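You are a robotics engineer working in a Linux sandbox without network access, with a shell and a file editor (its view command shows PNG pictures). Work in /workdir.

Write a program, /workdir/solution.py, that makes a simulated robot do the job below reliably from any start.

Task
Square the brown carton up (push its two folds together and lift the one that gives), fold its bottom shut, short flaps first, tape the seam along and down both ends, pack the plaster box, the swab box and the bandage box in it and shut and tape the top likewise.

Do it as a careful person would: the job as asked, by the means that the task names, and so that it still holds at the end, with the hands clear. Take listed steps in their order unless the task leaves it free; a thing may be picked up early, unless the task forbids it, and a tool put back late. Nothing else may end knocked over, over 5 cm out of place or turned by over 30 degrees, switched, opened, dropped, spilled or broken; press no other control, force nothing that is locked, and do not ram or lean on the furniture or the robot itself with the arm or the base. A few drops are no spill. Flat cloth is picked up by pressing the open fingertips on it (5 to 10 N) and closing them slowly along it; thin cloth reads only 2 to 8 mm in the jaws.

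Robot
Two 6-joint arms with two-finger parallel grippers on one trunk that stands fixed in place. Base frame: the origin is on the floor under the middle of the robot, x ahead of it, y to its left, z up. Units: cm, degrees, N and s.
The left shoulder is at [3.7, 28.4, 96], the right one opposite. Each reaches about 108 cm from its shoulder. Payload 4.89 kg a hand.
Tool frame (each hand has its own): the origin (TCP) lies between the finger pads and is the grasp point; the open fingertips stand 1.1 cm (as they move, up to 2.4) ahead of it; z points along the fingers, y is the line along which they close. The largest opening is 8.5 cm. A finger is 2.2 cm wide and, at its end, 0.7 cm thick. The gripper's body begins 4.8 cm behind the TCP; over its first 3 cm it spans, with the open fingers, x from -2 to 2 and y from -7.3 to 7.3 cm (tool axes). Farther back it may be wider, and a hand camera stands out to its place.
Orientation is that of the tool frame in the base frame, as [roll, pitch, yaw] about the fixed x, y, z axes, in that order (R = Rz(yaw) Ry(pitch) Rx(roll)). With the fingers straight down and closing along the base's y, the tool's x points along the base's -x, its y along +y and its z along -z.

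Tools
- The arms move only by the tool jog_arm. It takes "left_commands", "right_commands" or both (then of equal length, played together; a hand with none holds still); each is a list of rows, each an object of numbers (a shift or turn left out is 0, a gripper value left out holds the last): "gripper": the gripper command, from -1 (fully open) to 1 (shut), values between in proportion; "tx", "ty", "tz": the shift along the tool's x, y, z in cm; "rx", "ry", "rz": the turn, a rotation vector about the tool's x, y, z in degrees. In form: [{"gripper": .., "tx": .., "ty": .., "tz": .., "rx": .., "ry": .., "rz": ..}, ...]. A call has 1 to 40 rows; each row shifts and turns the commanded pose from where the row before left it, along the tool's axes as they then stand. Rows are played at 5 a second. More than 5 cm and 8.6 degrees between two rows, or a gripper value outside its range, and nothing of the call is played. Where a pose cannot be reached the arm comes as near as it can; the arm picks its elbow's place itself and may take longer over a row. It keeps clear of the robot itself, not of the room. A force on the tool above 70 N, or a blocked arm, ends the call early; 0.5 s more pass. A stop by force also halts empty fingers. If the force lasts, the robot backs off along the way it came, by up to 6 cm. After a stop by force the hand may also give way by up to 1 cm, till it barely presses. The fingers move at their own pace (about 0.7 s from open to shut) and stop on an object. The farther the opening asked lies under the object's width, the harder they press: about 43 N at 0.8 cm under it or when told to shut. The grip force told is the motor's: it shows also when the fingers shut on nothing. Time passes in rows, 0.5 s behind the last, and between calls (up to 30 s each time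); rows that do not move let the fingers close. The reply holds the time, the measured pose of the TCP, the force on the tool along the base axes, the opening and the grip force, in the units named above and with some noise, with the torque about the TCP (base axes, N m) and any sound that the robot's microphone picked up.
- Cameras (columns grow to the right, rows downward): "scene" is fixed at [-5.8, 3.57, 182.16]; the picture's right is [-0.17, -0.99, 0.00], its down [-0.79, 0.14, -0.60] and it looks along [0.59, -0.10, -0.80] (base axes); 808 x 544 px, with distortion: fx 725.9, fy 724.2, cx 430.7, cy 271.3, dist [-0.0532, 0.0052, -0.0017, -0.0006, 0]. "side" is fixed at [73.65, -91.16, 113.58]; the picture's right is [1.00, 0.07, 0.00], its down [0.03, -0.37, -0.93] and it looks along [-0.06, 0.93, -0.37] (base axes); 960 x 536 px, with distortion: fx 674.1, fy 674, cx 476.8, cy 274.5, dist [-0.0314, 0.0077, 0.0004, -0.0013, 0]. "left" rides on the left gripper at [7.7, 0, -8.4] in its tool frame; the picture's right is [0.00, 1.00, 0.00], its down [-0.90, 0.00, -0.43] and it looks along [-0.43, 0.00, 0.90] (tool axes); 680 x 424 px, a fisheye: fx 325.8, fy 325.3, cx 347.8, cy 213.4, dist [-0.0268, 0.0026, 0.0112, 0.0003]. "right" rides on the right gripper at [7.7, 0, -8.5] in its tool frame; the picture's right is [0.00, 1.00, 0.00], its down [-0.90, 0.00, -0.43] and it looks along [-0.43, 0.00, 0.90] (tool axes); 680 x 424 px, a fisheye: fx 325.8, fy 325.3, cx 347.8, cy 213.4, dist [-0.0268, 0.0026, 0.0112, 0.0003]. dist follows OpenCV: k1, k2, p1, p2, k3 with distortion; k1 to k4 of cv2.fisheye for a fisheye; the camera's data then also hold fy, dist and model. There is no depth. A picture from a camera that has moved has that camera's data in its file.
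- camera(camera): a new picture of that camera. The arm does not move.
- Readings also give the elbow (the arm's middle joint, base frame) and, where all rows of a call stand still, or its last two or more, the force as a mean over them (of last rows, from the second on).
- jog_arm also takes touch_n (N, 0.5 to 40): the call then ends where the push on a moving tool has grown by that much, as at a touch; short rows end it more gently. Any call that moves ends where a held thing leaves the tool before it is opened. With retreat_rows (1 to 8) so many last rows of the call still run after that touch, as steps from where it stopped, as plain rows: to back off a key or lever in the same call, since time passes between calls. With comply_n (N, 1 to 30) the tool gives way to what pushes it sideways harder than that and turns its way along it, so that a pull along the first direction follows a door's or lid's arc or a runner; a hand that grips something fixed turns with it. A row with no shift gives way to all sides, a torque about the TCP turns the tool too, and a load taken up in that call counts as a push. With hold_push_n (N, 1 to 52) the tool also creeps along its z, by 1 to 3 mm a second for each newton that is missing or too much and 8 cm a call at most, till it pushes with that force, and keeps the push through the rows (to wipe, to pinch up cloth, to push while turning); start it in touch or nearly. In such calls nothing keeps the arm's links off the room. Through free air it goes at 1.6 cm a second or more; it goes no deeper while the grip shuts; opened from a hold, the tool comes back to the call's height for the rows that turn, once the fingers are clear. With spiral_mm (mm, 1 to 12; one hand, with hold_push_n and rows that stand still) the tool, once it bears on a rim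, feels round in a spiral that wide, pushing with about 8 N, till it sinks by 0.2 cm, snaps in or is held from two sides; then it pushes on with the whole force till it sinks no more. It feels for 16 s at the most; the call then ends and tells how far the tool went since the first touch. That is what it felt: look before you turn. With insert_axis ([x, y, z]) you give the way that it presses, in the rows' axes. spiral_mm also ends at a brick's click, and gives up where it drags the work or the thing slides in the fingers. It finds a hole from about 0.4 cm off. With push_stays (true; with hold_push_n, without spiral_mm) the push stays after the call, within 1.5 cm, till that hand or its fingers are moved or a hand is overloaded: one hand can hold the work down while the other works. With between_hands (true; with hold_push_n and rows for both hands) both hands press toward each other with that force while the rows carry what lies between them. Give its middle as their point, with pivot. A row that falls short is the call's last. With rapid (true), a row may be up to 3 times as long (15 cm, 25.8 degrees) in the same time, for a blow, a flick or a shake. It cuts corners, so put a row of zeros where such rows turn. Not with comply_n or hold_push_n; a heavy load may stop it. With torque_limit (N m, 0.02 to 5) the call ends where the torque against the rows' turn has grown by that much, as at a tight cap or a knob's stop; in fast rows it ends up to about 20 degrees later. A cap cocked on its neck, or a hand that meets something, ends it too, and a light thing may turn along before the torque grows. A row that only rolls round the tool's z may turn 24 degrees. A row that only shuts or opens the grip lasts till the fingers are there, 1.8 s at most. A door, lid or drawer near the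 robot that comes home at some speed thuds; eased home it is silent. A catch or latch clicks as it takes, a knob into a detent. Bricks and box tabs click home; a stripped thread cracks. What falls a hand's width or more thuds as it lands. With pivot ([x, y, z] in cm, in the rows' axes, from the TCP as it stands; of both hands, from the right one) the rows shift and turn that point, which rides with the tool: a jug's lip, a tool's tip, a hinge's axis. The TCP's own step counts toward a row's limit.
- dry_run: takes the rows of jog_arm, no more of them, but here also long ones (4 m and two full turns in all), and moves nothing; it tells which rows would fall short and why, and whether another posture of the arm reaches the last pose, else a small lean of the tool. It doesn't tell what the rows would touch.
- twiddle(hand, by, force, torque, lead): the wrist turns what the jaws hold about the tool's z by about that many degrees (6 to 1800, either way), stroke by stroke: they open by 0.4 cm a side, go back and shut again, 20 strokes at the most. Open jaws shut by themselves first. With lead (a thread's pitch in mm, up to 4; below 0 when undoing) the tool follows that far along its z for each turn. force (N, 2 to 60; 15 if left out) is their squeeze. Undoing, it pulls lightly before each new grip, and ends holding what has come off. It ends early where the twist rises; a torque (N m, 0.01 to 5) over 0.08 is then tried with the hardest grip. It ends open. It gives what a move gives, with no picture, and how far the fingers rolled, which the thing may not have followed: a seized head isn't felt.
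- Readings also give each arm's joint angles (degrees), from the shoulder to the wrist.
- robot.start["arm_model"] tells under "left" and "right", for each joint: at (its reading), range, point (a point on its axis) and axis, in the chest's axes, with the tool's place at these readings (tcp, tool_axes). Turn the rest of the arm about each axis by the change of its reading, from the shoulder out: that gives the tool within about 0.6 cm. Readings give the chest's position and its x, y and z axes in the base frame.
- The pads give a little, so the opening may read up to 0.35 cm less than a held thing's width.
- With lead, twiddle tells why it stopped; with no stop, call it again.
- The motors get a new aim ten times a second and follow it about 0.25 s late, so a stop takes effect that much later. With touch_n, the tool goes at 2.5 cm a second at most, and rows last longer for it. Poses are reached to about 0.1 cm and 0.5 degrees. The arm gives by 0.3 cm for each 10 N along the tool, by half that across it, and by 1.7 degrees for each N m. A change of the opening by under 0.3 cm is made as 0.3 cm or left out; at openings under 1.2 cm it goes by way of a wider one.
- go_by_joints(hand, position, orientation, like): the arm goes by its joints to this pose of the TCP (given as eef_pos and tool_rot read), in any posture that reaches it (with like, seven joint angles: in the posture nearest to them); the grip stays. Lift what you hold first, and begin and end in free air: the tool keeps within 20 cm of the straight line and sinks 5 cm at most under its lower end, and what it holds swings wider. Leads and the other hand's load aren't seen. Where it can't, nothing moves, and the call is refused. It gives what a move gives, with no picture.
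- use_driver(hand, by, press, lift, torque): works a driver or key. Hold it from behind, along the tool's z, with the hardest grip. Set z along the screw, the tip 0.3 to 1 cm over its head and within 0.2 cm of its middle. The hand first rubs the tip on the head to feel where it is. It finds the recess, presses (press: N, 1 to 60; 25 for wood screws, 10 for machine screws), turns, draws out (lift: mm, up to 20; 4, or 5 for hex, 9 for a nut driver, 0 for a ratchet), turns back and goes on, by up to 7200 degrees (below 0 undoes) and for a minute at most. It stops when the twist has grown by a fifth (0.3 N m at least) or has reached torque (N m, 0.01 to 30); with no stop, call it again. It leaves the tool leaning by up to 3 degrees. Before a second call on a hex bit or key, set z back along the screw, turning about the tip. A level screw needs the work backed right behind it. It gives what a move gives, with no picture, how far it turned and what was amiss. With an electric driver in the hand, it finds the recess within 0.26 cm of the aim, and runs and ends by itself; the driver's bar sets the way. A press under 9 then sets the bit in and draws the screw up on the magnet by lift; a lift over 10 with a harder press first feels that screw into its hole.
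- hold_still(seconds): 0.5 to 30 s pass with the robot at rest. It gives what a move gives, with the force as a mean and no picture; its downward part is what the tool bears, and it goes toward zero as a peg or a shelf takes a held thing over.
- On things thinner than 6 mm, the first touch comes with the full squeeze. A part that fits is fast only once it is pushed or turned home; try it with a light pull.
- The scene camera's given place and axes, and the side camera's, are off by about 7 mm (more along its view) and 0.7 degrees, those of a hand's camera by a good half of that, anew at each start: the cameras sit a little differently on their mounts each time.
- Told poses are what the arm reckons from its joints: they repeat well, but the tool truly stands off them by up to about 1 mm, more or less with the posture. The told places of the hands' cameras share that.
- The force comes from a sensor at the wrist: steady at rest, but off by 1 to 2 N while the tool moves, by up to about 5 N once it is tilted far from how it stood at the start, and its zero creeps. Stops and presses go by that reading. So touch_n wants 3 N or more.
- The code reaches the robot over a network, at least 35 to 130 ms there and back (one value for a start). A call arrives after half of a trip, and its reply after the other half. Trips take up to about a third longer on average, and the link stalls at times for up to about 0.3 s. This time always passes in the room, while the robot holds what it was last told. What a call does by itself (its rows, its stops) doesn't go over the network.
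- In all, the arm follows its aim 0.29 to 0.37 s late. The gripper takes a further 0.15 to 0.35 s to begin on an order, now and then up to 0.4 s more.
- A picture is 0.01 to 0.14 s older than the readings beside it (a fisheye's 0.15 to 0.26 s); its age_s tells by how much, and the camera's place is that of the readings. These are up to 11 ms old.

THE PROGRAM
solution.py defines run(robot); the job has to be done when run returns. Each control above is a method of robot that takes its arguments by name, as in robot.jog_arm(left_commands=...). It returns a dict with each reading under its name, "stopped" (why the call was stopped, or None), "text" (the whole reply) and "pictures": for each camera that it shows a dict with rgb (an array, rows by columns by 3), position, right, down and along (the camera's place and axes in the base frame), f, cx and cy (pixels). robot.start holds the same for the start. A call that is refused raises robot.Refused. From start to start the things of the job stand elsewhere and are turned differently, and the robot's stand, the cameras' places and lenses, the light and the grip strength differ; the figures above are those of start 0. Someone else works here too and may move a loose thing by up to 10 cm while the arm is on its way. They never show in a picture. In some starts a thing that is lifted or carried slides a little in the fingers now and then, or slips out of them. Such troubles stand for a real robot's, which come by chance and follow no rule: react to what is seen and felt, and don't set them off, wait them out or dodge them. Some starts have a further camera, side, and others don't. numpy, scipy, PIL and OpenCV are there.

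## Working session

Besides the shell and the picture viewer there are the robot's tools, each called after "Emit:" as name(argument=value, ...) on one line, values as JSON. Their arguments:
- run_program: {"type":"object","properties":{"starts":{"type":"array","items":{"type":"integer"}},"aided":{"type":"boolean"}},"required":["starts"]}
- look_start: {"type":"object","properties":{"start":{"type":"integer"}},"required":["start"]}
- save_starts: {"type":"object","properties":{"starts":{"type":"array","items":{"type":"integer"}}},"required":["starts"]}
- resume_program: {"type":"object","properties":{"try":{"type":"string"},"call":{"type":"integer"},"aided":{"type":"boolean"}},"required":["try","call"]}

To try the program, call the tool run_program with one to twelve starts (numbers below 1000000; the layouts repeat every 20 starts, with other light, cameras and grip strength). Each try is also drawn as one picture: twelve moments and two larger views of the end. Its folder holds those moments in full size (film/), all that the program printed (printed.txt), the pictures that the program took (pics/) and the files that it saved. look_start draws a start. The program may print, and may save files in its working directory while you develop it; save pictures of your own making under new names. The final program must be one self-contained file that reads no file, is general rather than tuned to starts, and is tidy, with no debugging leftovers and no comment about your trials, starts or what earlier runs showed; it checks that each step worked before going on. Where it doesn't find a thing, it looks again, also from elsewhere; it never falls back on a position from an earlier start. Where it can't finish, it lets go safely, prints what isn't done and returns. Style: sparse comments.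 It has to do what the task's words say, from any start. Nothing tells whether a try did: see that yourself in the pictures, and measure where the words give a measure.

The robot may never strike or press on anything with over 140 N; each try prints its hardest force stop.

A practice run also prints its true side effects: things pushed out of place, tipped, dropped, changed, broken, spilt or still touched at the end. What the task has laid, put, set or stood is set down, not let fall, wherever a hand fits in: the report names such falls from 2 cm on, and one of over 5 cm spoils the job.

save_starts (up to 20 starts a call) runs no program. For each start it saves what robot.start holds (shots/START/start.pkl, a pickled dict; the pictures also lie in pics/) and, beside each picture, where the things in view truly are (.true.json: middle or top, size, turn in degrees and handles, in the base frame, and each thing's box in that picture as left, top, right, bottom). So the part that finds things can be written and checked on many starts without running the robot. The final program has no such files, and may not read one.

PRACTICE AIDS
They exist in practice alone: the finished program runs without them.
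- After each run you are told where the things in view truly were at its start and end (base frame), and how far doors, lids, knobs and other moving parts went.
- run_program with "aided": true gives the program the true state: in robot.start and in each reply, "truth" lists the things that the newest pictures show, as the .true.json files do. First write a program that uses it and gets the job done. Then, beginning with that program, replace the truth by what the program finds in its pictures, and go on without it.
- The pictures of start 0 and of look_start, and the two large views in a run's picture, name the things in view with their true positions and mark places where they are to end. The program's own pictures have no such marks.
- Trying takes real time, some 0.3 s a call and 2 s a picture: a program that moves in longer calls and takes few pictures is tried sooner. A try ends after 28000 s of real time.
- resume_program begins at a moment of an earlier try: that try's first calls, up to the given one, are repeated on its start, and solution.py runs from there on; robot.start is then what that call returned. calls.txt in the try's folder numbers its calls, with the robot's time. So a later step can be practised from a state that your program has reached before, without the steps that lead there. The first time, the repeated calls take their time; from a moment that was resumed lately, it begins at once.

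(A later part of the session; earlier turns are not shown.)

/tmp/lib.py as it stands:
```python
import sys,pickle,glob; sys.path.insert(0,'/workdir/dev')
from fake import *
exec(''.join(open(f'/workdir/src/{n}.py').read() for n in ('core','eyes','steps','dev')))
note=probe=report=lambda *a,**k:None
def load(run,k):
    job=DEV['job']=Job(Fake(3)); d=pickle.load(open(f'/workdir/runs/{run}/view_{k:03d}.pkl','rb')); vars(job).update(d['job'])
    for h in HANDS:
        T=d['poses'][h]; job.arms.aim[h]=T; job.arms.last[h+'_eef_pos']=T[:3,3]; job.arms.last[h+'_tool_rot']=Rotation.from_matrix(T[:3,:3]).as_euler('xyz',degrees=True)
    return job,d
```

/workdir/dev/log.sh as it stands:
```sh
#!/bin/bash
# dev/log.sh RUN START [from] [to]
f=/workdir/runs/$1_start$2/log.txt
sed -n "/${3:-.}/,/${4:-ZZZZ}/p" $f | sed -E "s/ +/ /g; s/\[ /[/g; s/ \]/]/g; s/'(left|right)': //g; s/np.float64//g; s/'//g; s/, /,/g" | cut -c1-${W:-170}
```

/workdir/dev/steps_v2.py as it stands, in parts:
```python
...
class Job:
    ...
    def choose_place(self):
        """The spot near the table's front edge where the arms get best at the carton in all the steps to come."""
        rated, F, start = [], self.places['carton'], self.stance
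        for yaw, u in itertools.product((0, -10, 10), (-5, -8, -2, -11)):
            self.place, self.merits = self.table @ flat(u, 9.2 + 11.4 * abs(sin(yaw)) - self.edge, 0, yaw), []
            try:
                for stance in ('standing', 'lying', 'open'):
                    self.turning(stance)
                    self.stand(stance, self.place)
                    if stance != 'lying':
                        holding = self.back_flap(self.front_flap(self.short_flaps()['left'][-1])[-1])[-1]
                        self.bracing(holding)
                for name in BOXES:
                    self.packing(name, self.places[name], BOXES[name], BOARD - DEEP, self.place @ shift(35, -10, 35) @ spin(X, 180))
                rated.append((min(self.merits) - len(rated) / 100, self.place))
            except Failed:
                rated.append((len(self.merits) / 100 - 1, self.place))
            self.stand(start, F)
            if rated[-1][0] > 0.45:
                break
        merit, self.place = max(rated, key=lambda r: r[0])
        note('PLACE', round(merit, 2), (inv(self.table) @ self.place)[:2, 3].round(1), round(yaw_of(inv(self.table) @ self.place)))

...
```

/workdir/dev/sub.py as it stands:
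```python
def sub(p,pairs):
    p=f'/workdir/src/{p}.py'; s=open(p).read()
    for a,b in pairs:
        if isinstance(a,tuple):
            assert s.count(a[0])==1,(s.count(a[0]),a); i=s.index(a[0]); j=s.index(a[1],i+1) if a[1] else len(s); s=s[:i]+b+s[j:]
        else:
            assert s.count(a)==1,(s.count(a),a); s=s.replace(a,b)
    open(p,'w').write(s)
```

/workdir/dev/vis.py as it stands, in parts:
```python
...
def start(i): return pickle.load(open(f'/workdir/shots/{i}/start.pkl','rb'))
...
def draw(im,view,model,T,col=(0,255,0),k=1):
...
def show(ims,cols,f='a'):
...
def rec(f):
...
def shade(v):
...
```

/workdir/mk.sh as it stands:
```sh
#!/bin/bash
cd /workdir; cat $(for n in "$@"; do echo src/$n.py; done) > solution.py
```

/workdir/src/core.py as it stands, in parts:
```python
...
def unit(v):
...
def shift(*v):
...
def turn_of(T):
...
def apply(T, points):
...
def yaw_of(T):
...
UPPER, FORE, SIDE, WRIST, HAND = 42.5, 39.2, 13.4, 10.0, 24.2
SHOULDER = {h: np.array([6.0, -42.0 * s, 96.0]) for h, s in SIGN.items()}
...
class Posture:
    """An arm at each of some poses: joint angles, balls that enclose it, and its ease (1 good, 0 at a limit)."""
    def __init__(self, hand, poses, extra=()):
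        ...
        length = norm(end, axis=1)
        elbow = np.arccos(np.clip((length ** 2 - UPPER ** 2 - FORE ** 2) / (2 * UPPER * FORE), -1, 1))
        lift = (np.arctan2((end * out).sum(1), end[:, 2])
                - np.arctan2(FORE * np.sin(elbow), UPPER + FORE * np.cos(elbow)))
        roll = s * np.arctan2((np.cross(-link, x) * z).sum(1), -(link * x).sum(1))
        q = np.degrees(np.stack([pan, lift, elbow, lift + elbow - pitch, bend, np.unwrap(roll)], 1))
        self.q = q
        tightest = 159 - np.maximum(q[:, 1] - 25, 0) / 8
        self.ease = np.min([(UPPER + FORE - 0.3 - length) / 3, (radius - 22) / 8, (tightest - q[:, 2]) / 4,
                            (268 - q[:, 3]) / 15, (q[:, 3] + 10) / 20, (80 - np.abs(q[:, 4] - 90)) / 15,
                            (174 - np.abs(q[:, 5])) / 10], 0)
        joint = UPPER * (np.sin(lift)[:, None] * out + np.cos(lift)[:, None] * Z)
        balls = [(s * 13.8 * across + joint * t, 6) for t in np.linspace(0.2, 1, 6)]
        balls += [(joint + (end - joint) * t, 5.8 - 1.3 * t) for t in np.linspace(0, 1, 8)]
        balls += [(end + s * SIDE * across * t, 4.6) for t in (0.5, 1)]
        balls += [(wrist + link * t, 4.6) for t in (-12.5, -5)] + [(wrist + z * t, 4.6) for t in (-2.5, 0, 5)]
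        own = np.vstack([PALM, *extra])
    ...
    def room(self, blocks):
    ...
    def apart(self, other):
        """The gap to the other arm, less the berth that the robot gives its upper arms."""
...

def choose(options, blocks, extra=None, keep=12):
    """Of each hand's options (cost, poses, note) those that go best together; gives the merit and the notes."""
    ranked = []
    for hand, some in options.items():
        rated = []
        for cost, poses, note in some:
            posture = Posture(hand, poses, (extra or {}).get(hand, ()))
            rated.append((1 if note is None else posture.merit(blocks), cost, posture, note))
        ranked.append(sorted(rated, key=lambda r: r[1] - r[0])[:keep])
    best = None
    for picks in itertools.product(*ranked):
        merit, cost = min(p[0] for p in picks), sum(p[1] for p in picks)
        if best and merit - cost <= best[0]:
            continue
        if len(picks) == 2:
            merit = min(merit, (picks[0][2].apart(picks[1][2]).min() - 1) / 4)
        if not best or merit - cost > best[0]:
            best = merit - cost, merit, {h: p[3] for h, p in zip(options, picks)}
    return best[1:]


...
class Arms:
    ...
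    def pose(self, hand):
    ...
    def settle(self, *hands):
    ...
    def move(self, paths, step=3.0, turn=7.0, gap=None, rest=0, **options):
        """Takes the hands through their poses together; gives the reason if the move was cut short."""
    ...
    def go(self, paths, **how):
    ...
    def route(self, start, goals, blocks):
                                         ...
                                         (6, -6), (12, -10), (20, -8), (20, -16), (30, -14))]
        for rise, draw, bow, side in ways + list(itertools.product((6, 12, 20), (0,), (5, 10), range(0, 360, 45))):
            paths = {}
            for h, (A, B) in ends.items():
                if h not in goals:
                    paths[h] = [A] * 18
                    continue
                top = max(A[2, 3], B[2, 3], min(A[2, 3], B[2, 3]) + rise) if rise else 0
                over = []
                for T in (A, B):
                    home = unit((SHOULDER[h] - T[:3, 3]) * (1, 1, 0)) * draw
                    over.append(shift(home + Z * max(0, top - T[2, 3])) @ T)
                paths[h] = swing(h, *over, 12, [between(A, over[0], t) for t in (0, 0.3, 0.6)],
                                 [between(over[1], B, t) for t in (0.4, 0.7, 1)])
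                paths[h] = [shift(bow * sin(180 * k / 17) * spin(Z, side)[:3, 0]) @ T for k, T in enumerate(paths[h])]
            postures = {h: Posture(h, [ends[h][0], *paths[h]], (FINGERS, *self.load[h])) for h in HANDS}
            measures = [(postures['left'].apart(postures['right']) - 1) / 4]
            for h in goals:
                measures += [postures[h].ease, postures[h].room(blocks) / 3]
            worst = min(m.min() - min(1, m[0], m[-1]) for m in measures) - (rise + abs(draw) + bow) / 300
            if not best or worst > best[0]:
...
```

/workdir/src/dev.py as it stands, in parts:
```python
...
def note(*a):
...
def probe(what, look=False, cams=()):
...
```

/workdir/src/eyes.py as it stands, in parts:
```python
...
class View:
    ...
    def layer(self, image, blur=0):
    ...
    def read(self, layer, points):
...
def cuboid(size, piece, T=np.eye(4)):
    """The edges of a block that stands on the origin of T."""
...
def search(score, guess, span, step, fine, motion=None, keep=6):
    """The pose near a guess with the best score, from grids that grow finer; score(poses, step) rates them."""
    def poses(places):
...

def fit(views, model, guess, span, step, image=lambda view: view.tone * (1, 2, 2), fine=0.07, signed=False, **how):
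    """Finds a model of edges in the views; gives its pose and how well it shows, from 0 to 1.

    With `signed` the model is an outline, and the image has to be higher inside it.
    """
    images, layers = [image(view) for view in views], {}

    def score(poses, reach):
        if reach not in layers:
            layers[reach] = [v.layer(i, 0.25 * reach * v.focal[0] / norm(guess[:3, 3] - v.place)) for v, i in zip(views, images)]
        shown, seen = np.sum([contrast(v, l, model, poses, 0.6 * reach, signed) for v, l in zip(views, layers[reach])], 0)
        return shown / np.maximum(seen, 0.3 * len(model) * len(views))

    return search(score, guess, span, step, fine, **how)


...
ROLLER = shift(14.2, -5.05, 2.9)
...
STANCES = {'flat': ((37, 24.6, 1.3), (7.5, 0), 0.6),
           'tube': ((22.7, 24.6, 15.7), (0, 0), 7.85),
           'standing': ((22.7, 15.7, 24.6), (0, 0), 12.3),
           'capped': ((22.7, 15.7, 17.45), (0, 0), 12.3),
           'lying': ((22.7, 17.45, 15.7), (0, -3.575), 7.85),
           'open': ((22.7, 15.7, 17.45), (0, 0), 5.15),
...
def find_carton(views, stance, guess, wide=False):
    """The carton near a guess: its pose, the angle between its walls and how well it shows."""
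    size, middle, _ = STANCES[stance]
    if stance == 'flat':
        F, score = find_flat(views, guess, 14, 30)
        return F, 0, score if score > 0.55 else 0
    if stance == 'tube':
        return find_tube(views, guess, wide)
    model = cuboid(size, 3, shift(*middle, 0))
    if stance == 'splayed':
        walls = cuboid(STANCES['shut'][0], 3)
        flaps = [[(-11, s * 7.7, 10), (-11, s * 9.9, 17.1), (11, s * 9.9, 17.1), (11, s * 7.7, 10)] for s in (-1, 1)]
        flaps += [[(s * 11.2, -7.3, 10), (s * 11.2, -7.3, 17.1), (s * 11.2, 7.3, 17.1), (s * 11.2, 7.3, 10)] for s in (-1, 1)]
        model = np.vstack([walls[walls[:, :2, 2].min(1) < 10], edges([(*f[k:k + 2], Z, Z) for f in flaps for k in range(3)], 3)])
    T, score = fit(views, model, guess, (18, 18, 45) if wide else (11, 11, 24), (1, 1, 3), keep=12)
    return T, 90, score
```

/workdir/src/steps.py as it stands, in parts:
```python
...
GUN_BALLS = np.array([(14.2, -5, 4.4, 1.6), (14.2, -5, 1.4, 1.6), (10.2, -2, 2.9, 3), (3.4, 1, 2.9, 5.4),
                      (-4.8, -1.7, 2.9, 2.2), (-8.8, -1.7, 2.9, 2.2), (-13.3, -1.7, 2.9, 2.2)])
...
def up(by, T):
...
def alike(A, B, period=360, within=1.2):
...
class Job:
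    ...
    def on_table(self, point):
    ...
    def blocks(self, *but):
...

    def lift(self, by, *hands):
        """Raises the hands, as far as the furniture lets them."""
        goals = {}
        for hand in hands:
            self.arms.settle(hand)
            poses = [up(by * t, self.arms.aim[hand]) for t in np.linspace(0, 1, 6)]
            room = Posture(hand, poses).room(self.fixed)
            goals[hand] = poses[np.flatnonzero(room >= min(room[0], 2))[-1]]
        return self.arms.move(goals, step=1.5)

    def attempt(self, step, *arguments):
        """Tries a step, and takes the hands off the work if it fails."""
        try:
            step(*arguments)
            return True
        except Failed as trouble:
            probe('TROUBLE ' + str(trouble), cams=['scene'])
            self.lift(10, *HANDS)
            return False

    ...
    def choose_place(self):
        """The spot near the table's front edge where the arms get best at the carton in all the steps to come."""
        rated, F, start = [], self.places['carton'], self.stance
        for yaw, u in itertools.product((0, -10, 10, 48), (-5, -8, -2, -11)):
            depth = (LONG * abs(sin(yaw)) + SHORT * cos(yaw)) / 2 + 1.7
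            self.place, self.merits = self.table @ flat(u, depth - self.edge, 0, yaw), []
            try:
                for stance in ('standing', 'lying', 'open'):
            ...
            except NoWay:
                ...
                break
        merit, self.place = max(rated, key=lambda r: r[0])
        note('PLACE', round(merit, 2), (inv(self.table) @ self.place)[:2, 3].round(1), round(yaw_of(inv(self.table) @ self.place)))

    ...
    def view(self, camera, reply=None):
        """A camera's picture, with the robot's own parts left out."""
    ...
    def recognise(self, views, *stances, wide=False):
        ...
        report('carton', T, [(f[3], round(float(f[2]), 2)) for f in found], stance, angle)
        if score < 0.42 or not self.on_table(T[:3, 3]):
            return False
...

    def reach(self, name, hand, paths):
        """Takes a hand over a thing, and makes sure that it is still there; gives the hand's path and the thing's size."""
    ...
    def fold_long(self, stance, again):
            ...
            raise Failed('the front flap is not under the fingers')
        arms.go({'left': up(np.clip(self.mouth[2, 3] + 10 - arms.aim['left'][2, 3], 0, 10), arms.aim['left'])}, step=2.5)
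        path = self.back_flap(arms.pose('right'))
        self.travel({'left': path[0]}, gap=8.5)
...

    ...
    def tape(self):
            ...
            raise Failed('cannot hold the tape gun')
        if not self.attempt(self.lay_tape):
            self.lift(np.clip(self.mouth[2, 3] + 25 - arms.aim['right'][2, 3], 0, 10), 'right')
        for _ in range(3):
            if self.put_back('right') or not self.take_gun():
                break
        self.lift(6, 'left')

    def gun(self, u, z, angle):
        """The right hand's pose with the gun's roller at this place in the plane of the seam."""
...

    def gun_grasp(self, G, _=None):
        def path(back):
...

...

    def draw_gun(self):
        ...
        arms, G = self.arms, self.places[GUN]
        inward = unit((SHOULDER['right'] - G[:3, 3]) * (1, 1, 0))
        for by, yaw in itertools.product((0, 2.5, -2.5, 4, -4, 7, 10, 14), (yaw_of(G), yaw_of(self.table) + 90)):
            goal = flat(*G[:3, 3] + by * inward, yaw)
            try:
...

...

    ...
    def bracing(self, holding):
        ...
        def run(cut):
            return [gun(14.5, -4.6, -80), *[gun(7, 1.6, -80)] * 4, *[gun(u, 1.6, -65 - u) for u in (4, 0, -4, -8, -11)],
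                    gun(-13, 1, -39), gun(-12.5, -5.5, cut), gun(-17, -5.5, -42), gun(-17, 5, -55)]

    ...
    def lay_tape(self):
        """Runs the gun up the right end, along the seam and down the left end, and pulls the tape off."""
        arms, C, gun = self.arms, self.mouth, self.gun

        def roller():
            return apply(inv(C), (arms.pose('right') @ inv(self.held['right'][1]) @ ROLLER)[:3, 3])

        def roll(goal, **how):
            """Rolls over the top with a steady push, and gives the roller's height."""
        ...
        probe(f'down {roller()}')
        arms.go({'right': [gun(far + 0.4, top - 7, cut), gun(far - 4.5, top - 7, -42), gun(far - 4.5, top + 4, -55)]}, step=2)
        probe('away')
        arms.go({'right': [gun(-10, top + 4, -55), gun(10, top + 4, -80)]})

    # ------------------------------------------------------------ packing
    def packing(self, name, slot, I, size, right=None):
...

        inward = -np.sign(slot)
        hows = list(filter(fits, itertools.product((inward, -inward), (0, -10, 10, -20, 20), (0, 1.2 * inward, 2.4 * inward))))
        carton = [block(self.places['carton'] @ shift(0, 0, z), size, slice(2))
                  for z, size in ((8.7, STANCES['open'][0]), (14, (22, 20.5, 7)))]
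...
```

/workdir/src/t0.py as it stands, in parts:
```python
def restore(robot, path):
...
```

```bash
cd /workdir; cat > /tmp/e.py <<'E'
exec(open('/workdir/dev/sub.py').read())
sub('eyes',[
("""(1, 1, 3), keep=12)
    return T, 90, score""","""(1, 1, 3), keep=12)
    if stance == 'lying' and score > 0.4:
        # Its outline is much like that of its neighbours in the turn, but only here is the top plain card.
        top = apply(T, [[(u, v, size[2]) for u in np.linspace(-9, 9, 10)] for v in np.linspace(-10, 3, 8)])
        tints = [view.read(view.layer(view.tone[..., 2], 1.5), top) for view in views]
        score += np.clip(5 * (0.045 - max(np.ma.masked_invalid(t).std() or 0 for t in tints)), -0.15, 0.15)
    return T, 90, score"""),
])
E
python3 /tmp/e.py
cat > /tmp/a.py <<'E'
exec(open('/tmp/lib.py').read())
import os
n=max(int(f[5:8]) for f in os.listdir('/workdir/runs/053_start203') if f.startswith('view'))
job,d=load('053_start203',n); print(n,job.stance,(inv(job.table)@job.mouth)[:3,3],yaw_of(inv(job.table)@job.mouth))
L=shift(0,0,-9.2)@d['poses']['left']
for name,T in [(a,job.gun(*a)) for a in ((-12.4,-5.8,-39),(-12.3,-5.8,-48),(-17.2,-5.8,-42),(-17.2,-3,-45),(-17.2,0,-50),(-17.2,5.2,-55),(-10,5.2,-55),(0,5.2,-67),(10,5.2,-80))]+[('now',d['poses']['right'])]:
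    P=Posture('right',[T],(GUN_BALLS,)); Q=Posture('left',[L])
    dist=norm(P.centres[0][:,None]-Q.centres[0][None],axis=-1)-P.radii[:,None]-Q.radii
    print(name,apply(inv(job.places['carton']),T[:3,3]),P.q[0].round(),'ease',P.ease.round(2),'room',P.room(job.blocks('carton')).round(1),'apart',P.apart(Q).round(1),np.unravel_index(dist.argmin(),dist.shape)[0], 'wrist',(T[:3,3]-24.2*T[:3,2]).round())
E
python3 /tmp/a.py; W=190 dev/log.sh 053 217 "PACKED" | sed -n '/shut /,$p' | head -18
```

```text
21 capped [ -6.82 -13.83  17.1 ] 46.1875
(-12.4, -5.8, -39) [-24.55   0.05  25.27] [ 76.  19. 138. 202. 145. 161.] ease [1.31] room [9.3] apart [-7.2] 30 wrist [  2.  -4. 107.]
(-12.3, -5.8, -48) [-22.12   0.05  27.  ] [ 70.  10. 142. 198. 135. 163.] ease [1.09] room [9.2] apart [-7.3] 30 wrist [  5.  -7. 111.]
(-17.2, -5.8, -42) [-28.6    0.05  25.88] [ 80.  17. 135. 190. 146. 170.] ease [0.41] room [9.3] apart [-5.3] 30 wrist [ -1.  -1. 108.]
(-17.2, -3, -45) [-27.83   0.05  29.26] [ 79.  10. 135. 184. 143. 170.] ease [0.36] room [11.6] apart [-6.6] 30 wrist [  0.  -2. 112.]
(-17.2, 0, -50) [-26.46   0.05  33.13] [ 76.   1. 134. 178. 138. 171.] ease [0.29] room [13.1] apart [-9.2] 30 wrist [  2.  -4. 117.]
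(-17.2, 5.2, -55) [-25.03   0.05  39.08] [ 72.  -9. 131. 166. 132. 172.] ease [0.25] room [16.6] apart [-6.] 29 wrist [  4.  -6. 124.]
(-10, 5.2, -55) [-17.83   0.05  39.08] [ 59. -15. 137. 172. 123. 161.] ease [1.18] room [18.2] apart [-1.7] 27 wrist [  9. -11. 124.]
(0, 5.2, -67) [-4.17  0.05 40.34] [ 20. -31. 141. 163.  85. 146.] ease [0.35] room [17.3] apart [5.3] 27 wrist [ 21. -22. 127.]
(10, 5.2, -80) [ 9.99  0.05 40.81] [-12. -29. 135. 144.  54. 129.] ease [0.82] room [10.3] apart [15.1] 27 wrist [ 34. -34. 128.]
now [14.49  0.   38.63] [-17. -23. 135. 147.  51. 124.] ease [1.12] room [7.] apart [18.4] 27 wrist [ 37. -38. 126.]
[shut -0.13] t=526.6 | l [-4.28 -0.09 11.42] F [5.4 -3.1 21.1] g 8.68 | r [4.7 -8.51 17.77] F [-0.9 -0.3 -0.5] g 0.0
SEE #41 carton at [-6.7 -18.2] 11 [(shut,0.45)] shut 90 
SEE #41 carton at [-6.6 -18.4] 13 0 seam 0 
SEE #42 red tape gun at [32.8 -0.5] 76 1.0 
SEE #43 red tape gun at [32.5 -1.5] 76 0.96 
[gun] t=553.1 | l [-5.5 0.02 11.41] F [4. -3. 20.7] g 8.68 | r [41.87 3.89 7.76] F [-0.5 -0.3 -4.1] g 2.21
HELD 1.8 0.63
[gun ready] t=559.0 | l [-5.5 0.03 11.41] F [3.5 -3. 21.2] g 8.68 | r [14.69 -0.11 30.94] F [-0.7 -0.3 -4.9] g 2.21
plan hold the carton from behind 0.6 {((-15,45),-5,30),(-48,)}
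[wall 12.17 1.25 8.9N [11.74 0.08 -4.59]] t=565.9 rip | l [-5.56 0.03 11.41] F [2. -2.8 20.8] g 8.68 | r [11.13 0.09 24.54] F [7.4 -0.1 -3.9] g 2.24
[rolled [9.77 0.11 0.82]] t=571.8 rip rip | l [-5.57 0.02 11.38] F [2.6 -3. 19.9] g 8.68 | r [9.94 -0.02 29.96] F [-0.5 -0.1 7.3] g 2.21
[rolled [6.95 0.02 0.82]] t=573.6 rip | l [-5.57 0.02 11.38] F [2.6 -3.5 19.9] g 8.68 | r [6.83 0.07 29.96] F [0.9 -0.5 6.6] g 2.21
[braced] t=582.2 | l [-5.1 6.65 12.31] F [-4.7 -0.2 21.2] g 0.0 | r [6.81 0.08 29.96] F [0.7 -0.2 6.3] g 2.21
[rolled [-10.74 0.06 0.78]] t=590.0 rip rip rip rip rip | l [-5.09 6.65 12.31] F [-4. 0.2 19.2] g 0.0 | r [-19.25 0.22 27.93] F [1.1 -0.8 6.8] g 2.21
[wall -12.52 1.25 8.8N [-11.99 -0.01 -1.09]] t=598.0 rip | l [-4.95 6.72 12.33] F [1.2 0.3 19.4] g 0.0 | r [-24.19 -0.02 23.68] F [-9.1 -0.9 -4.3] g 2.24
[down [-11.89 -0.05 -6.43]] t=600.6 rip snap rip | l [-4.9 6.73 12.33] F [2.5 0.5 18.9] g 0.0 | r [-24.07 -0.09 18.35] F [-10.6 -1.3 -2.1] g 2.29
[away] t=604.0 snap | l [-4.9 6.73 12.33] F [1.5 0.6 19.9] g 0.0 | r [-25.25 -0.01 32.11] F [-0.5 -0.1 -4.] g 2.21
[tape gun down] t=616.9 stopped in row 8 (right hand): the force on the tool changed by as much as was asked; the commanded pose now lies on the rows line,as far along as the tool got | l [-
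```

```bash
cd /workdir; grep -A1 -B1 "TAPE \[ 0.09" runs/053_start217/log.txt | cut -c1-120; sed -n 88,99p runs/053_start203/calls.txt | tr '\n' ';'; ls runs/053_start203/film | tr '\n' ' '; python3 - <<'E'
import pickle
for i in (0,3,9,13):
    s=pickle.load(open(f'/workdir/shots/{i}/start.pkl','rb')); print(i,s['pictures']['scene']['position'])
E
python3 -c "
import cv2,glob
f=sorted(glob.glob('/workdir/runs/053_start203/film/*'))
im=[cv2.imread(x) for x in f]; print([i.shape for i in im][-3:])
cv2.imwrite('/workdir/v/a.png',cv2.resize(im[-1],None,fx=1,fy=1))"
```

```text
SEE #46 carton at [ -4.2 -28.2] 13  [('shut', 0.47)] shut 90 
TAPE [ 0.09  0.07  0.07  0.02  0.04  0.02  0.05  0.05  0.04  0.03  0.03  0.04 -0.02 -0.    0.07]
SEE #48 carton at [ -6.8 -18.4] 14  [('shut', 0.49)] shut 90 
88 252.1 s jog_arm;89 253.8 s jog_arm;90 255.8 s jog_arm;91 263.5 s jog_arm;92 267.3 s jog_arm;93 269.5 s jog_arm;94 271.3 s jog_arm;95 273.8 s jog_arm;96 275.8 s jog_arm;97 278.0 s jog_arm;98 279.5 s jog_arm;99 280.6 s jog_arm;00_0s.png 01_19s.png 02_32s.png 03_57s.png 04_75s.png 05_110s.png 06_132s.png 07_167s.png 08_203s.png 09_239s.png 10_267s.png 11_310s.png 0 [ -5.8    3.57 182.16]
3 [  8.98  59.36 133.44]
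9 [ 92.94 -65.47 147.37]
13 [ 12.4    6.71 158.93]
[(400, 640, 3), (400, 640, 3), (400, 640, 3)]
```

View /workdir/v/a.png

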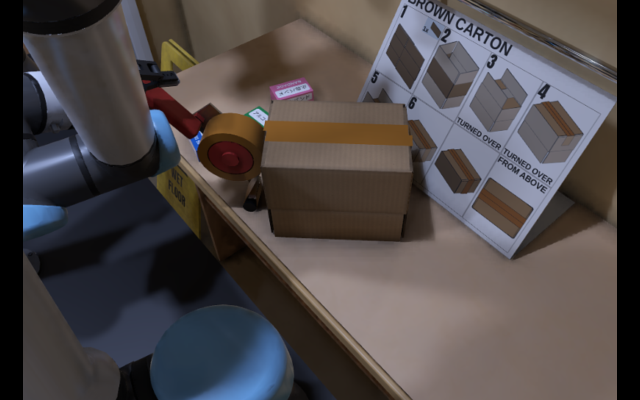

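```bash
cd /workdir; sed -i "s|^L=shift.*|L=shift(41.52,-7.91,100.92-9.16); L[:3,:3]=Rotation.from_euler('xyz',[173.6,45.2,71.6],degrees=True).as_matrix(); print(Posture('left',[L]).q.round())|" /tmp/a.py; python3 /tmp/a.py; grep -n -i "reach" runs/053_start203/printed.txt | head -3; cat > src/t7.py <<'E'


def run(robot):
    job = restore(robot, '/workdir/runs/053_start203/view_021.pkl')
    arms = job.arms
    def dry(*poses):
        rows, A = [], arms.pose('right')
        for T in poses:
            D, A = inv(A) @ T, T
            rows.append(dict(zip(('tx', 'ty', 'tz', 'rx', 'ry', 'rz'), map(float, [*D[:3, 3], *turn_of(D)]))))
        return robot.dry_run(right_commands=rows)['text'][:330].replace('\n', ' ')
    for a in ((-15, -5.8, -42), (-16, -5.8, -42), (-17.2, -5.8, -42), (-17.2, -5.8, -50), (-15, 5, -42), (-15, 5, -55), (-17, 5, -55)):
        note(a, dry(job.gun(-13, -5.8, -42), job.gun(*a)))
    note(dry(job.gun(-14.5, -5.8, -42), job.gun(-14.5, 4, -50), job.gun(-10, 4, -55), job.gun(10, 4, -80)))
E
./mk.sh core eyes steps dev t0 t7
```

```text
21 capped [ -6.82 -13.83  17.1 ] 46.1875
[[-25.  19. 121. 156.  47. -74.]]
(-12.4, -5.8, -39) [-24.55   0.05  25.27] [ 76.  19. 138. 202. 145. 161.] ease [1.31] room [9.3] apart [2.] 30 wrist [  2.  -4. 107.]
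(-12.3, -5.8, -48) [-22.12   0.05  27.  ] [ 70.  10. 142. 198. 135. 163.] ease [1.09] room [9.2] apart [1.4] 30 wrist [  5.  -7. 111.]
(-17.2, -5.8, -42) [-28.6    0.05  25.88] [ 80.  17. 135. 190. 146. 170.] ease [0.41] room [9.3] apart [4.1] 30 wrist [ -1.  -1. 108.]
(-17.2, -3, -45) [-27.83   0.05  29.26] [ 79.  10. 135. 184. 143. 170.] ease [0.36] room [11.6] apart [3.4] 30 wrist [  0.  -2. 112.]
(-17.2, 0, -50) [-26.46   0.05  33.13] [ 76.   1. 134. 178. 138. 171.] ease [0.29] room [13.1] apart [3.5] 30 wrist [  2.  -4. 117.]
(-17.2, 5.2, -55) [-25.03   0.05  39.08] [ 72.  -9. 131. 166. 132. 172.] ease [0.25] room [16.6] apart [4.2] 29 wrist [  4.  -6. 124.]
(-10, 5.2, -55) [-17.83   0.05  39.08] [ 59. -15. 137. 172. 123. 161.] ease [1.18] room [18.2] apart [3.5] 30 wrist [  9. -11. 124.]
(0, 5.2, -67) [-4.17  0.05 40.34] [ 20. -31. 141. 163.  85. 146.] ease [0.35] room [17.3] apart [7.2] 30 wrist [ 21. -22. 127.]
(10, 5.2, -80) [ 9.99  0.05 40.81] [-12. -29. 135. 144.  54. 129.] ease [0.82] room [10.3] apart [15.7] 28 wrist [ 34. -34. 128.]
now [14.49  0.   38.63] [-17. -23. 135. 147.  51. 124.] ease [1.12] room [7.] apart [19.7] 28 wrist [ 37. -38. 126.]
1:Stopped: out of reach. Not done: shut and tape its bottom, turn it over, pack the plaster box, pack the swab box, pack the bandage box, shut and tape its top.
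```

Emit:
resume_program(try="053_start203", call=95)

```text
start 203: the program ran to its end; ended at 275 s after 8 calls; force stops 0; side effects: carton back bottom is still touched; carton gun is still touched; picture: runs/054_start203/film.png
truly, at the start (base frame, cm): brown carton middle [40.9, -14.1, 72.2], turned -99.0 degrees; plaster box middle [31.5, 13.5, 73.6], turned -103.0 degrees; brown carton inside top [36.8, -13.4, 79.8], turned -99.0 degrees; swab box middle [41.6, 7.5, 73.9], turned -87.0 degrees; bandage box middle [52.6, 12.3, 73.8], turned 164.0 degrees; carton leaflet middle [64.5, -23.2, 85.3], turned -90.0 degrees; brown carton back top flap middle [47.2, -30.2, 73.1], turned to 0.0 degrees (shut 90.0, open 0.0); brown carton right top flap middle [46.2, -33.6, 72.4], turned to -0.0 degrees (shut 90.0, open 0.0); brown carton front top flap middle [49.5, -15.4, 72.2], turned to 0.0 degrees (shut 90.0, open 0.0); brown carton back wall middle [38.6, -28.9, 73.1], turned to 178.0 degrees (shut 90.0, open 0.0); brown carton left top flap middle [49.6, -11.9, 72.8], turned to 0.0 degrees (shut 90.0, open 0.0); brown carton right wall middle [38.1, -32.4, 72.4], turned to 2.0 degrees (shut 90.0, open 0.0); brown carton left wall middle [41.5, -10.6, 72.8], turned to 2.0 degrees (shut 90.0, open 0.0); red tape gun middle [50.3, -56.7, 74.9], turned -9.0 degrees; brown carton back bottom flap middle [30.1, -27.6, 73.1], turned to 0.0 degrees (shut 90.0, open 0.0); brown carton right bottom flap middle [29.9, -31.1, 72.4], turned to -0.0 degrees (shut 90.0, open 0.0)
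truly, at the end (base frame, cm): brown carton middle [36.1, -21.8, 84.4], turned -43.0 degrees; plaster box middle [31.5, 13.5, 73.6], turned -103.0 degrees; brown carton inside top [41.3, -16.2, 88.6], turned -43.0 degrees; swab box middle [41.6, 7.5, 73.9], turned -87.0 degrees; bandage box middle [52.6, 12.3, 73.8], turned 164.0 degrees; brown carton back bottom flap middle [43.5, -13.0, 89.2], turned to 90.3 degrees (shut 90.0, open 0.0); brown carton left bottom flap middle [35.8, -10.8, 88.8], turned to 90.0 degrees (shut 90.0, open 0.0); red tape gun middle [26.8, -2.8, 95.9], turned -46.0 degrees; brown carton back wall middle [46.1, -10.2, 84.4], turned to 87.8 degrees (shut 90.0, open 0.0); brown carton left wall middle [33.0, -8.3, 84.4], turned to 92.2 degrees (shut 90.0, open 0.0); brown carton front bottom flap middle [38.7, -19.0, 89.2], turned to 90.3 degrees (shut 90.0, open 0.0); brown carton right bottom flap middle [46.4, -21.1, 88.8], turned to 90.0 degrees (shut 90.0, open 0.0); brown carton back top flap middle [46.0, -10.3, 75.8], turned to 2.7 degrees (shut 90.0, open 0.0); brown carton left top flap middle [32.9, -8.3, 76.1], turned to 0.0 degrees (shut 90.0, open 0.0); brown carton right wall middle [49.3, -23.6, 84.4], turned to 92.2 degrees (shut 90.0, open 0.0); brown carton front top flap middle [36.1, -21.8, 75.8], turned to 0.3 degrees (shut 90.0, open 0.0)
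truly, parts that move: brown carton back top flap turns from 90 (shut) to 0 (open) degrees: 0 at the start, 0 to 2.7 on the way, 2.7 at the end; brown carton right top flap turns from 90 (shut) to 0 (open) degrees: -0 at the start, -0 to -0 on the way, -0 at the end; brown carton front top flap turns from 90 (shut) to 0 (open) degrees: 0 at the start, 0 to 2.4 on the way, 0.3 at the end; brown carton back wall turns from 90 (shut) to 0 (open) degrees: 178 at the start, 45.1 to 178 on the way, 87.8 at the end; brown carton left top flap turns from 90 (shut) to 0 (open) degrees: 0 at the start, 0 to 0 on the way, 0 at the end; brown carton right wall turns from 90 (shut) to 0 (open) degrees: 2 at the start, 2 to 134.9 on the way, 92.2 at the end; brown carton left wall turns from 90 (shut) to 0 (open) degrees: 2 at the start, 2 to 134.9 on the way, 92.2 at the end; brown carton back bottom flap turns from 90 (shut) to 0 (open) degrees: 0 at the start, -2.4 to 90.3 on the way, 90.3 at the end
```

```bash
cd /workdir; cat runs/054_start203/log.txt | cut -c1-330
```

```text
(-15, -5.8, -42) every row is in reach
(-16, -5.8, -42) right hand would fall short: row 2 (row 2: the arm would meet the robot's body; short by 0.4 cm and 0.0 degrees; no clear posture reaches the last pose from here; it does with the tool turned by [1.0, 13.0, 7.0] degrees about the base axes)
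(-17.2, -5.8, -42) right hand would fall short: row 2 (row 2: the arm would meet the robot's body; short by 1.6 cm and 0.0 degrees; no clear posture reaches the last pose from here; it does with the tool turned by [1.0, 13.0, 7.0] degrees about the base axes)
(-17.2, -5.8, -50) every row is in reach
(-15, 5, -42) every row is in reach
(-15, 5, -55) every row is in reach
(-17, 5, -55) every row is in reach
every row is in reach
```

```bash
cd /workdir; cat > /tmp/e.py <<'E'
exec(open('/workdir/dev/sub.py').read())
sub('eyes',[
("""fine=0.07, signed=False, **how):""","""fine=0.07, signed=False, pull=0, **how):"""),
("""    With `signed` the model is an outline, and the image has to be higher inside it.
""","""    With `signed` the model is an outline, and the image has to be higher inside it. Each cm from the guess costs `pull`.
"""),
("""        return shown / np.maximum(seen, 0.3 * len(model) * len(views))
""","""        return shown / np.maximum(seen, 0.3 * len(model) * len(views)) - pull * norm(poses[:, :3, 3] - guess[:3, 3], axis=1)
"""),
("""(1, 1, 3), keep=12)
    if stance""","""(1, 1, 3), pull=0 if wide else 0.006, keep=12)
    if stance"""),
])
E
python3 /tmp/e.py
python3 - <<'E'
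import re,glob,collections
S=collections.defaultdict(list)
for f in glob.glob('/workdir/runs/047_*/log.txt')+glob.glob('/workdir/runs/053_*/log.txt'):
    if '215' in f or '209' in f: continue
    for l in open(f):
        m=re.search(r"SEE #\d+ carton .*\[(\(.*\))\] (\w+)",l)
        if m: S[m.group(2)].append(dict(eval('['+m.group(1)+']'))[m.group(2)])
for k,v in S.items(): v=sorted(v); print(k,len(v),v[:6],v[len(v)//2])
E
cat > /tmp/a.py <<'E'
exec(open('/workdir/dev/vis.py').read())
ims=[]
for d,k in (('053_start217',46),('053_start217',41)):
    vs=[rec(f'runs/{d}/view_{i:03d}.pkl') for i in (k-1,k)]
    j=vs[1].d['job']; guess=shift(0,0,j['table'][2,3]-j['middle'][2,3])@j['middle']
    T,_,s=find_carton(vs,'shut',guess); print((inv(j['table'])@T)[:2,3],s)
    for v in vs:
        im=shade(v); draw(im,v,cuboid(STANCES['shut'][0],3),T); ims.append(cv2.resize(im,None,fx=.8,fy=.8,interpolation=cv2.INTER_AREA))
show(ims,2)
E
python3 /tmp/a.py
```

```text
flat 27 [0.75, 0.75, 0.75, 0.77, 0.79, 0.8] 0.82
tube 19 [0.52, 0.53, 0.54, 0.56, 0.56, 0.56] 0.57
standing 21 [0.39, 0.4, 0.41, 0.58, 0.59, 0.59] 0.6
capped 35 [0.52, 0.55, 0.55, 0.55, 0.56, 0.56] 0.59
lying 17 [0.48, 0.48, 0.49, 0.49, 0.5, 0.5] 0.51
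open 17 [0.55, 0.56, 0.57, 0.57, 0.57, 0.57] 0.59
splayed 88 [0.56, 0.56, 0.56, 0.56, 0.57, 0.57] 0.63
shut 35 [0.43, 0.45, 0.46, 0.46, 0.47, 0.47] 0.51
[ -6.79 -18.15] 0.46543082282130416
[ -6.66 -18.17] 0.444035122417413
```

View /workdir/v/a.png

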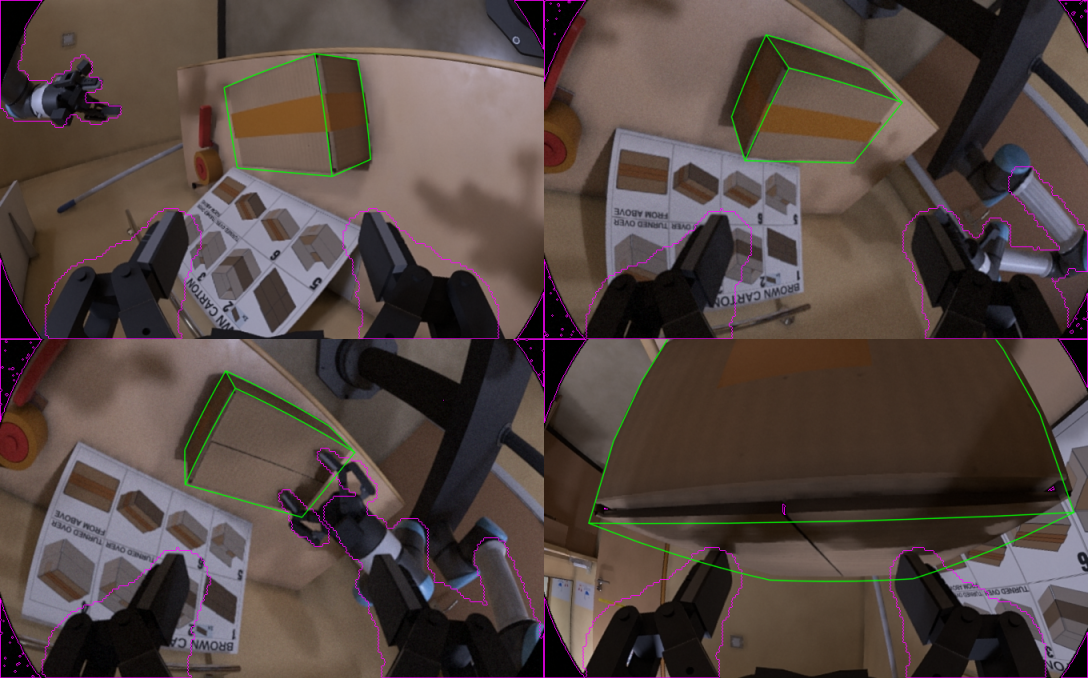

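```bash
cd /workdir; cat > /tmp/e.py <<'E'
exec(open('/workdir/dev/sub.py').read())
sub('steps',[
(('    def lift(self, by, *hands):','    def attempt('),'''    def lift(self, by, *hands):
        """Raises the hands as far as the furniture lets them, drawing them in where they would pass their reach."""
        paths = {}
        for hand in hands:
            self.arms.settle(hand)
            T = self.arms.aim[hand]
            for draw in (0, 3, 6, 9):
                poses = [shift(by * t * Z + draw * t * t * inward(hand, T)) @ T for t in np.linspace(0, 1, 6)]
                posture = Posture(hand, poses)
                if posture.slack[-1] > 0.2:
                    break
            room = posture.room(self.fixed)
            poses = poses[:np.flatnonzero(room >= min(room[0], 2))[-1] + 1]
            paths[hand] = poses[-1:] if draw == 0 else poses
        return self.arms.move(paths, step=1.5)

'''),
("""        arms.go({'left': up(np.clip(self.mouth[2, 3] + 10 - arms.aim['left'][2, 3], 0, 10), arms.aim['left'])}, step=2.5)
""","""        self.lift(np.clip(self.mouth[2, 3] + 10 - arms.aim['left'][2, 3], 0, 10), 'left')
"""),
("""        inward = unit((SHOULDER['right'] - G[:3, 3]) * (1, 1, 0))
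""",""),
("by * inward, yaw)","by * inward('right', G), yaw)"),
("""        inward = -np.sign(slot)
        hows = list(filter(fits, itertools.product((inward, -inward), (0, -10, 10, -20, 20), (0, 1.2 * inward, 2.4 * inward))))
""","""        s = -np.sign(slot)
        hows = list(filter(fits, itertools.product((s, -s), (0, -10, 10, -20, 20), (0, 1.2 * s, 2.4 * s))))
"""),
("""        if score < 0.42 or not self.on_table(T[:3, 3]):""","""        if score < (0.37 if alike(T, self.middle, 360, 2) else 0.42) or not self.on_table(T[:3, 3]):"""),
("""        if not self.attempt(self.lay_tape):
            self.lift(np.clip(self.mouth[2, 3] + 25 - arms.aim['right'][2, 3], 0, 10), 'right')
""","""        if not self.attempt(self.lay_tape):
            self.lift(np.clip(5 - self.roller()[2], 0, 10), 'right')
        u, _, z = self.roller()
        if u < 5:
            arms.move({'right': [self.gun(max(u, -10), z, -55), self.gun(10, z, -80)]})
"""),
("""    def gun_grasp(self, G, _=None):""","""    def roller(self):
        return apply(inv(self.mouth), (self.arms.pose('right') @ inv(self.held['right'][1]) @ ROLLER)[:3, 3])

    def gun_grasp(self, G, _=None):"""),
("""        arms, C, gun = self.arms, self.mouth, self.gun

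        def roller():
            return apply(inv(C), (arms.pose('right') @ inv(self.held['right'][1]) @ ROLLER)[:3, 3])

""","""        arms, C, gun, roller = self.arms, self.mouth, self.gun, self.roller

"""),
("gun(-17, -5.5, -42), gun(-17, 5, -55)]","gun(-16, -5.5, cut), gun(-16, 5, -55)]"),
("gun(far - 4.5, top - 7, -42), gun(far - 4.5, top + 4, -55)]","gun(far - 3.5, top - 7, cut), gun(far - 3.5, top + 4, -55)]"),
("""        arms.go({'right': [gun(-10, top + 4, -55), gun(10, top + 4, -80)]})
""",""),
("""        except Failed as trouble:
            probe('TROUBLE ' + str(trouble), cams=['scene'])""","""        except Failed:
            probe('TROUBLE ' + str(sys.exc_info()[1]), cams=['scene'])"""),
("""        except Failed as trouble:
            probe('TROUBLE looking ' + str(trouble))""","""        except Failed:
            probe('TROUBLE looking ' + str(sys.exc_info()[1]))"""),
("""        merit, self.place = max(rated, key=lambda r: r[0])
        note('PLACE', round(merit, 2),""","""        self.place = max(rated, key=lambda r: r[0])[1]
        note('PLACE', round(max(r[0] for r in rated), 2),"""),
])
sub('core',[
("""        self.ease = np.min([(UPPER + FORE - 0.3 - length) / 3, (radius""","""        self.slack = UPPER + FORE - 0.3 - length
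        self.ease = np.min([self.slack / 3, (radius"""),
("""def choose(options""",'''def inward(hand, T):
    """The level way from a place toward the hand's shoulder."""
    return unit((SHOULDER[hand] - T[:3, 3]) * (1, 1, 0))


def choose(options'''),
("""                over = []
                for T in (A, B):
                    home = unit((SHOULDER[h] - T[:3, 3]) * (1, 1, 0)) * draw
                    over.append(shift(home + Z * max(0, top - T[2, 3])) @ T)
""","""                over = [shift(draw * inward(h, T) + Z * max(0, top - T[2, 3])) @ T for T in (A, B)]
"""),
])
E
python3 /tmp/e.py; cat dev/sim.py | head -70; cat dev/fake.py | head -70
```

```text
"""kinematic dry run: python3 dev/sim.py [layouts]; env P='du=.. dyaw=..', WHY='plan name'"""
import sys,os,itertools; sys.path.insert(0,'/workdir/dev')
from fake import *
src=''.join(open(f'/workdir/src/{n}.py').read() for n in ('core','eyes','steps','dev'))
g={}; exec(compile(src,'sol','exec'),g); globals().update({k:v for k,v in g.items() if not k.startswith('__')})
g['find_held_gun']=lambda v,G:(G,1)
g['find_seam']=lambda v,C:C
g['probe']=g['report']=lambda *a,**k:{}
DEV.update({k:float(v) for k,v in (p.split('=') for p in os.environ.get('P','').split())})
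LS=pickle.load(open('/workdir/dev/leaflets.pkl','rb'))
GUNS={4:(31,-12.3,95),5:(33,-10,101),6:(32.3,-4.8,83),8:(31,-9.2,81),9:(32.5,-3.9,86),12:(32,-7,80),14:(33,-12,100),15:(32,-6,76),19:(33,-10,90)}
import itertools as it; CNT=it.count()
Arms.force=lambda s,h: next(CNT)*10*np.array([SIGN[h],-SIGN[h],1.])
class Dry(Job):
    def view(s,*a): return None
    def survey(s):
        s.furnish(LS[s.i]); s.edge=29.3; s.touched=True; L=s.table
        s.look({h: apply(L, (SIGN[h] * 30, -16, 0)) for h in HANDS}, 45, (5, 15, -5))
        for n in (GUN,*BOXES): s.spot(n,None)
        c=LAY[s.i]['brown carton']; s.stand('flat',flat(*c['centre'][:2],72,c['yaw'])); s.see('flat')
    def spot(s,name,views):
        t=LAY[s.i]['red tape gun' if name==GUN else name]; T=flat(*t['centre'][:2],72,t['yaw'])
        if name==GUN and hasattr(s,'place'): T=s.places[GUN]
        elif name==GUN and s.i in GUNS: u,v,a=GUNS[s.i]; T=s.table@flat(u,v,0,a)
        s.enter(name,T,*(GUN_PARTS if name==GUN else [(t['size'],(0,0))])); return T,t['size']
    def roomier(s):
        s.choosing=1; r=None if os.environ.get('STAY') else Job.roomier(s); s.choosing=0; return r
    def recognise(s,views,*st,**k): s.angle=0 if s.stance=='flat' else 90; return True
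    def choose_place(s):
        s.choosing=1; Job.choose_place(s); s.choosing=0
    def feel_table(s,h,T): return 72

    def taped(s,*a): return True
    def packed(s,*a): return True
    def plan(self,what,paths,but=('carton',),more=(),still=None,load=None,**k):
        if os.environ.get('WHY','~') in what and not getattr(self,'choosing',0):
            blocks=self.blocks(*but)+list(more)
            names=['beam','table','wall','shelf','rail','leaflet']+[n for n in self.loose if n not in but for _ in self.loose[n]]+['more']*len(more)
            for hand,(path,*ch) in paths.items():
                R=[]
                for how in itertools.product(*ch):
                    p=Posture(hand,path(*how),(load or self.arms.load).get(hand,())); R.append((p.merit(blocks),how,p))
                m,how,p=max(R,key=lambda r:r[0])
                kk=p.ease.argmin(); rooms=[p.room([b]) for b in blocks]; j=int(np.argmin([r.min() for r in rooms]))
                print(f'   {what} {hand} merit {m:.2f} {how} ease {p.ease[kk]:.2f}@{kk}/{len(p.ease)} q={p.q[kk].round().astype(int)} room {rooms[j].min():.1f} {names[j]}@{rooms[j].argmin()}')
        return Job.plan(self,what,paths,but,more,still,load,**k)
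def dry(i,V=False,limit=.4):
    out=[]; g['note']=lambda *a:out.append(' '.join(map(str,a)).replace("'left': ",'').replace("'right': ",'')) if a[0] in('route','PLACE','ROOM') or a[0]=='plan' and (V or a[2]<limit) and not getattr(DEV['job'],'choosing',0) else None
    r=Fake(i); job=DEV['job']=Dry(r); job.i=i
    try: [p() for _,ps in job.steps() for p in ps] if not os.environ.get('SQ') else (job.survey(),job.square())
    except Failed as e: out.append('FAILED '+str(e))
    P={h:Posture(h,r.log[h]) for h in r.log}
    if os.environ.get('E'): [print(h,P[h].ease.argmin(),P[h].q[P[h].ease.argmin()].round()) for h in P]
    print(i,'rows',r.rows,'ease',*[f'{P[h].ease.min():.2f}' for h in P],'room',*[f"{P[h].room(job.fixed).min():.1f}" for h in P],'apart %.1f'%P['left'].apart(P['right']).min(),'|',' | '.join(o if V else o.split('{')[0].replace('plan ','') for o in out),flush=True)
if __name__=='__main__':
    for i in map(int,sys.argv[1:]) if len(sys.argv)>1 else range(20): dry(i,bool(os.environ.get('V')))
"""kinematic stand-in for the robot: follows rows exactly"""
import pickle,numpy as np,sys
from scipy.spatial.transform import Rotation as Rot
sys.path.insert(0,'/workdir/dev')
from arm import layouts
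LAY=layouts()
for i,T in enumerate(LAY):
    if 'red tape gun' not in T:
        c=T['brown carton']; a=np.radians(-45); p=np.array(c['centre'][:2])+41*np.array([np.cos(a),np.sin(a)])+5*np.array([-np.sin(a),np.cos(a)])
        T['red tape gun']={'name':'red tape gun','centre':[*p,74.9],'yaw':45,'size':[30.7,12.5,5.8]}
class Fake:
    class Refused(Exception): pass
    def __init__(s,i):
        s.start=pickle.load(open(f'/workdir/shots/{i}/start.pkl','rb')); s.start['truth']=list(LAY[i].values()); s.now={k:v for k,v in s.start.items() if k!='pictures'}; s.rows=0; s.log={'left':[],'right':[]}
    def jog_arm(s,left_commands=None,right_commands=None,**kw):
        for h,rows in(('left',left_commands),('right',right_commands)):
            p=np.array(s.now[h+'_eef_pos'],float); R=Rot.from_euler('xyz',s.now[h+'_tool_rot'],degrees=True)
            for r in rows or [{}]*len(left_commands or right_commands):
                t=[r.get(k,0) for k in('tx','ty','tz')]; w=[r.get(k,0) for k in('rx','ry','rz')]
                assert np.linalg.norm(t)<=5 and np.linalg.norm(w)<=8.6
                p=p+R.apply(t); R=R*Rot.from_rotvec(w,degrees=True); T=np.eye(4); T[:3,:3]=R.as_matrix(); T[:3,3]=p; s.log[h].append(T)
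            s.now[h+'_eef_pos']=p; s.now[h+'_tool_rot']=R.as_euler('xyz',degrees=True)
        touch=kw.get('touch_n',9)<6 and len(left_commands or right_commands)<40
        if touch:
            for h,rows in(('left',left_commands),('right',right_commands)):
                if rows:
                    k=min(len(rows)-1,5); T=s.log[h][-k-1]; s.now[h+'_eef_pos']=T[:3,3]
        for h,rows in(('left',left_commands),('right',right_commands)):
            if rows and 'gripper' in rows[-1]:
                gap=(1-rows[-1]['gripper'])*4.25; s.now[h+'_finger_gap']=2.2 if h=='right' and gap==0 else gap+.7*(h=='left' and 4<gap<4.9)
        gl,gr=s.now['left_finger_gap'],s.now['right_finger_gap']; s.n=getattr(s,'n',0)+1
        for h in s.log: s.now[h+'_ft_force']=[0,0,0]
        if sys._getframe(3).f_code.co_name!='travel' and sys._getframe(2).f_code.co_name!='travel' and (left_commands or [0])[-1:]==[{k:(left_commands or [{}])[-1].get(k) for k in (left_commands or [{}])[-1]}] and left_commands and abs(left_commands[-1]['tz'])<1e-6: s.k=getattr(s,'k',0)+10; s.now['left_ft_force']=[-s.k,s.k,s.k]
        elif left_commands and right_commands and gl>8 and gr>2 and sys._getframe(2).f_code.co_name!='travel': s.now['left_ft_force']=[0,0,9]
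        if sys._getframe(3).f_code.co_name=='meet': s.now['right_ft_force']=[0,0,0]
        s.rows+=len(left_commands or right_commands); s.now.update(stopped='touch' if touch else None,text='')
        return dict(s.now)
    def camera(s,camera): return dict(s.now)
```

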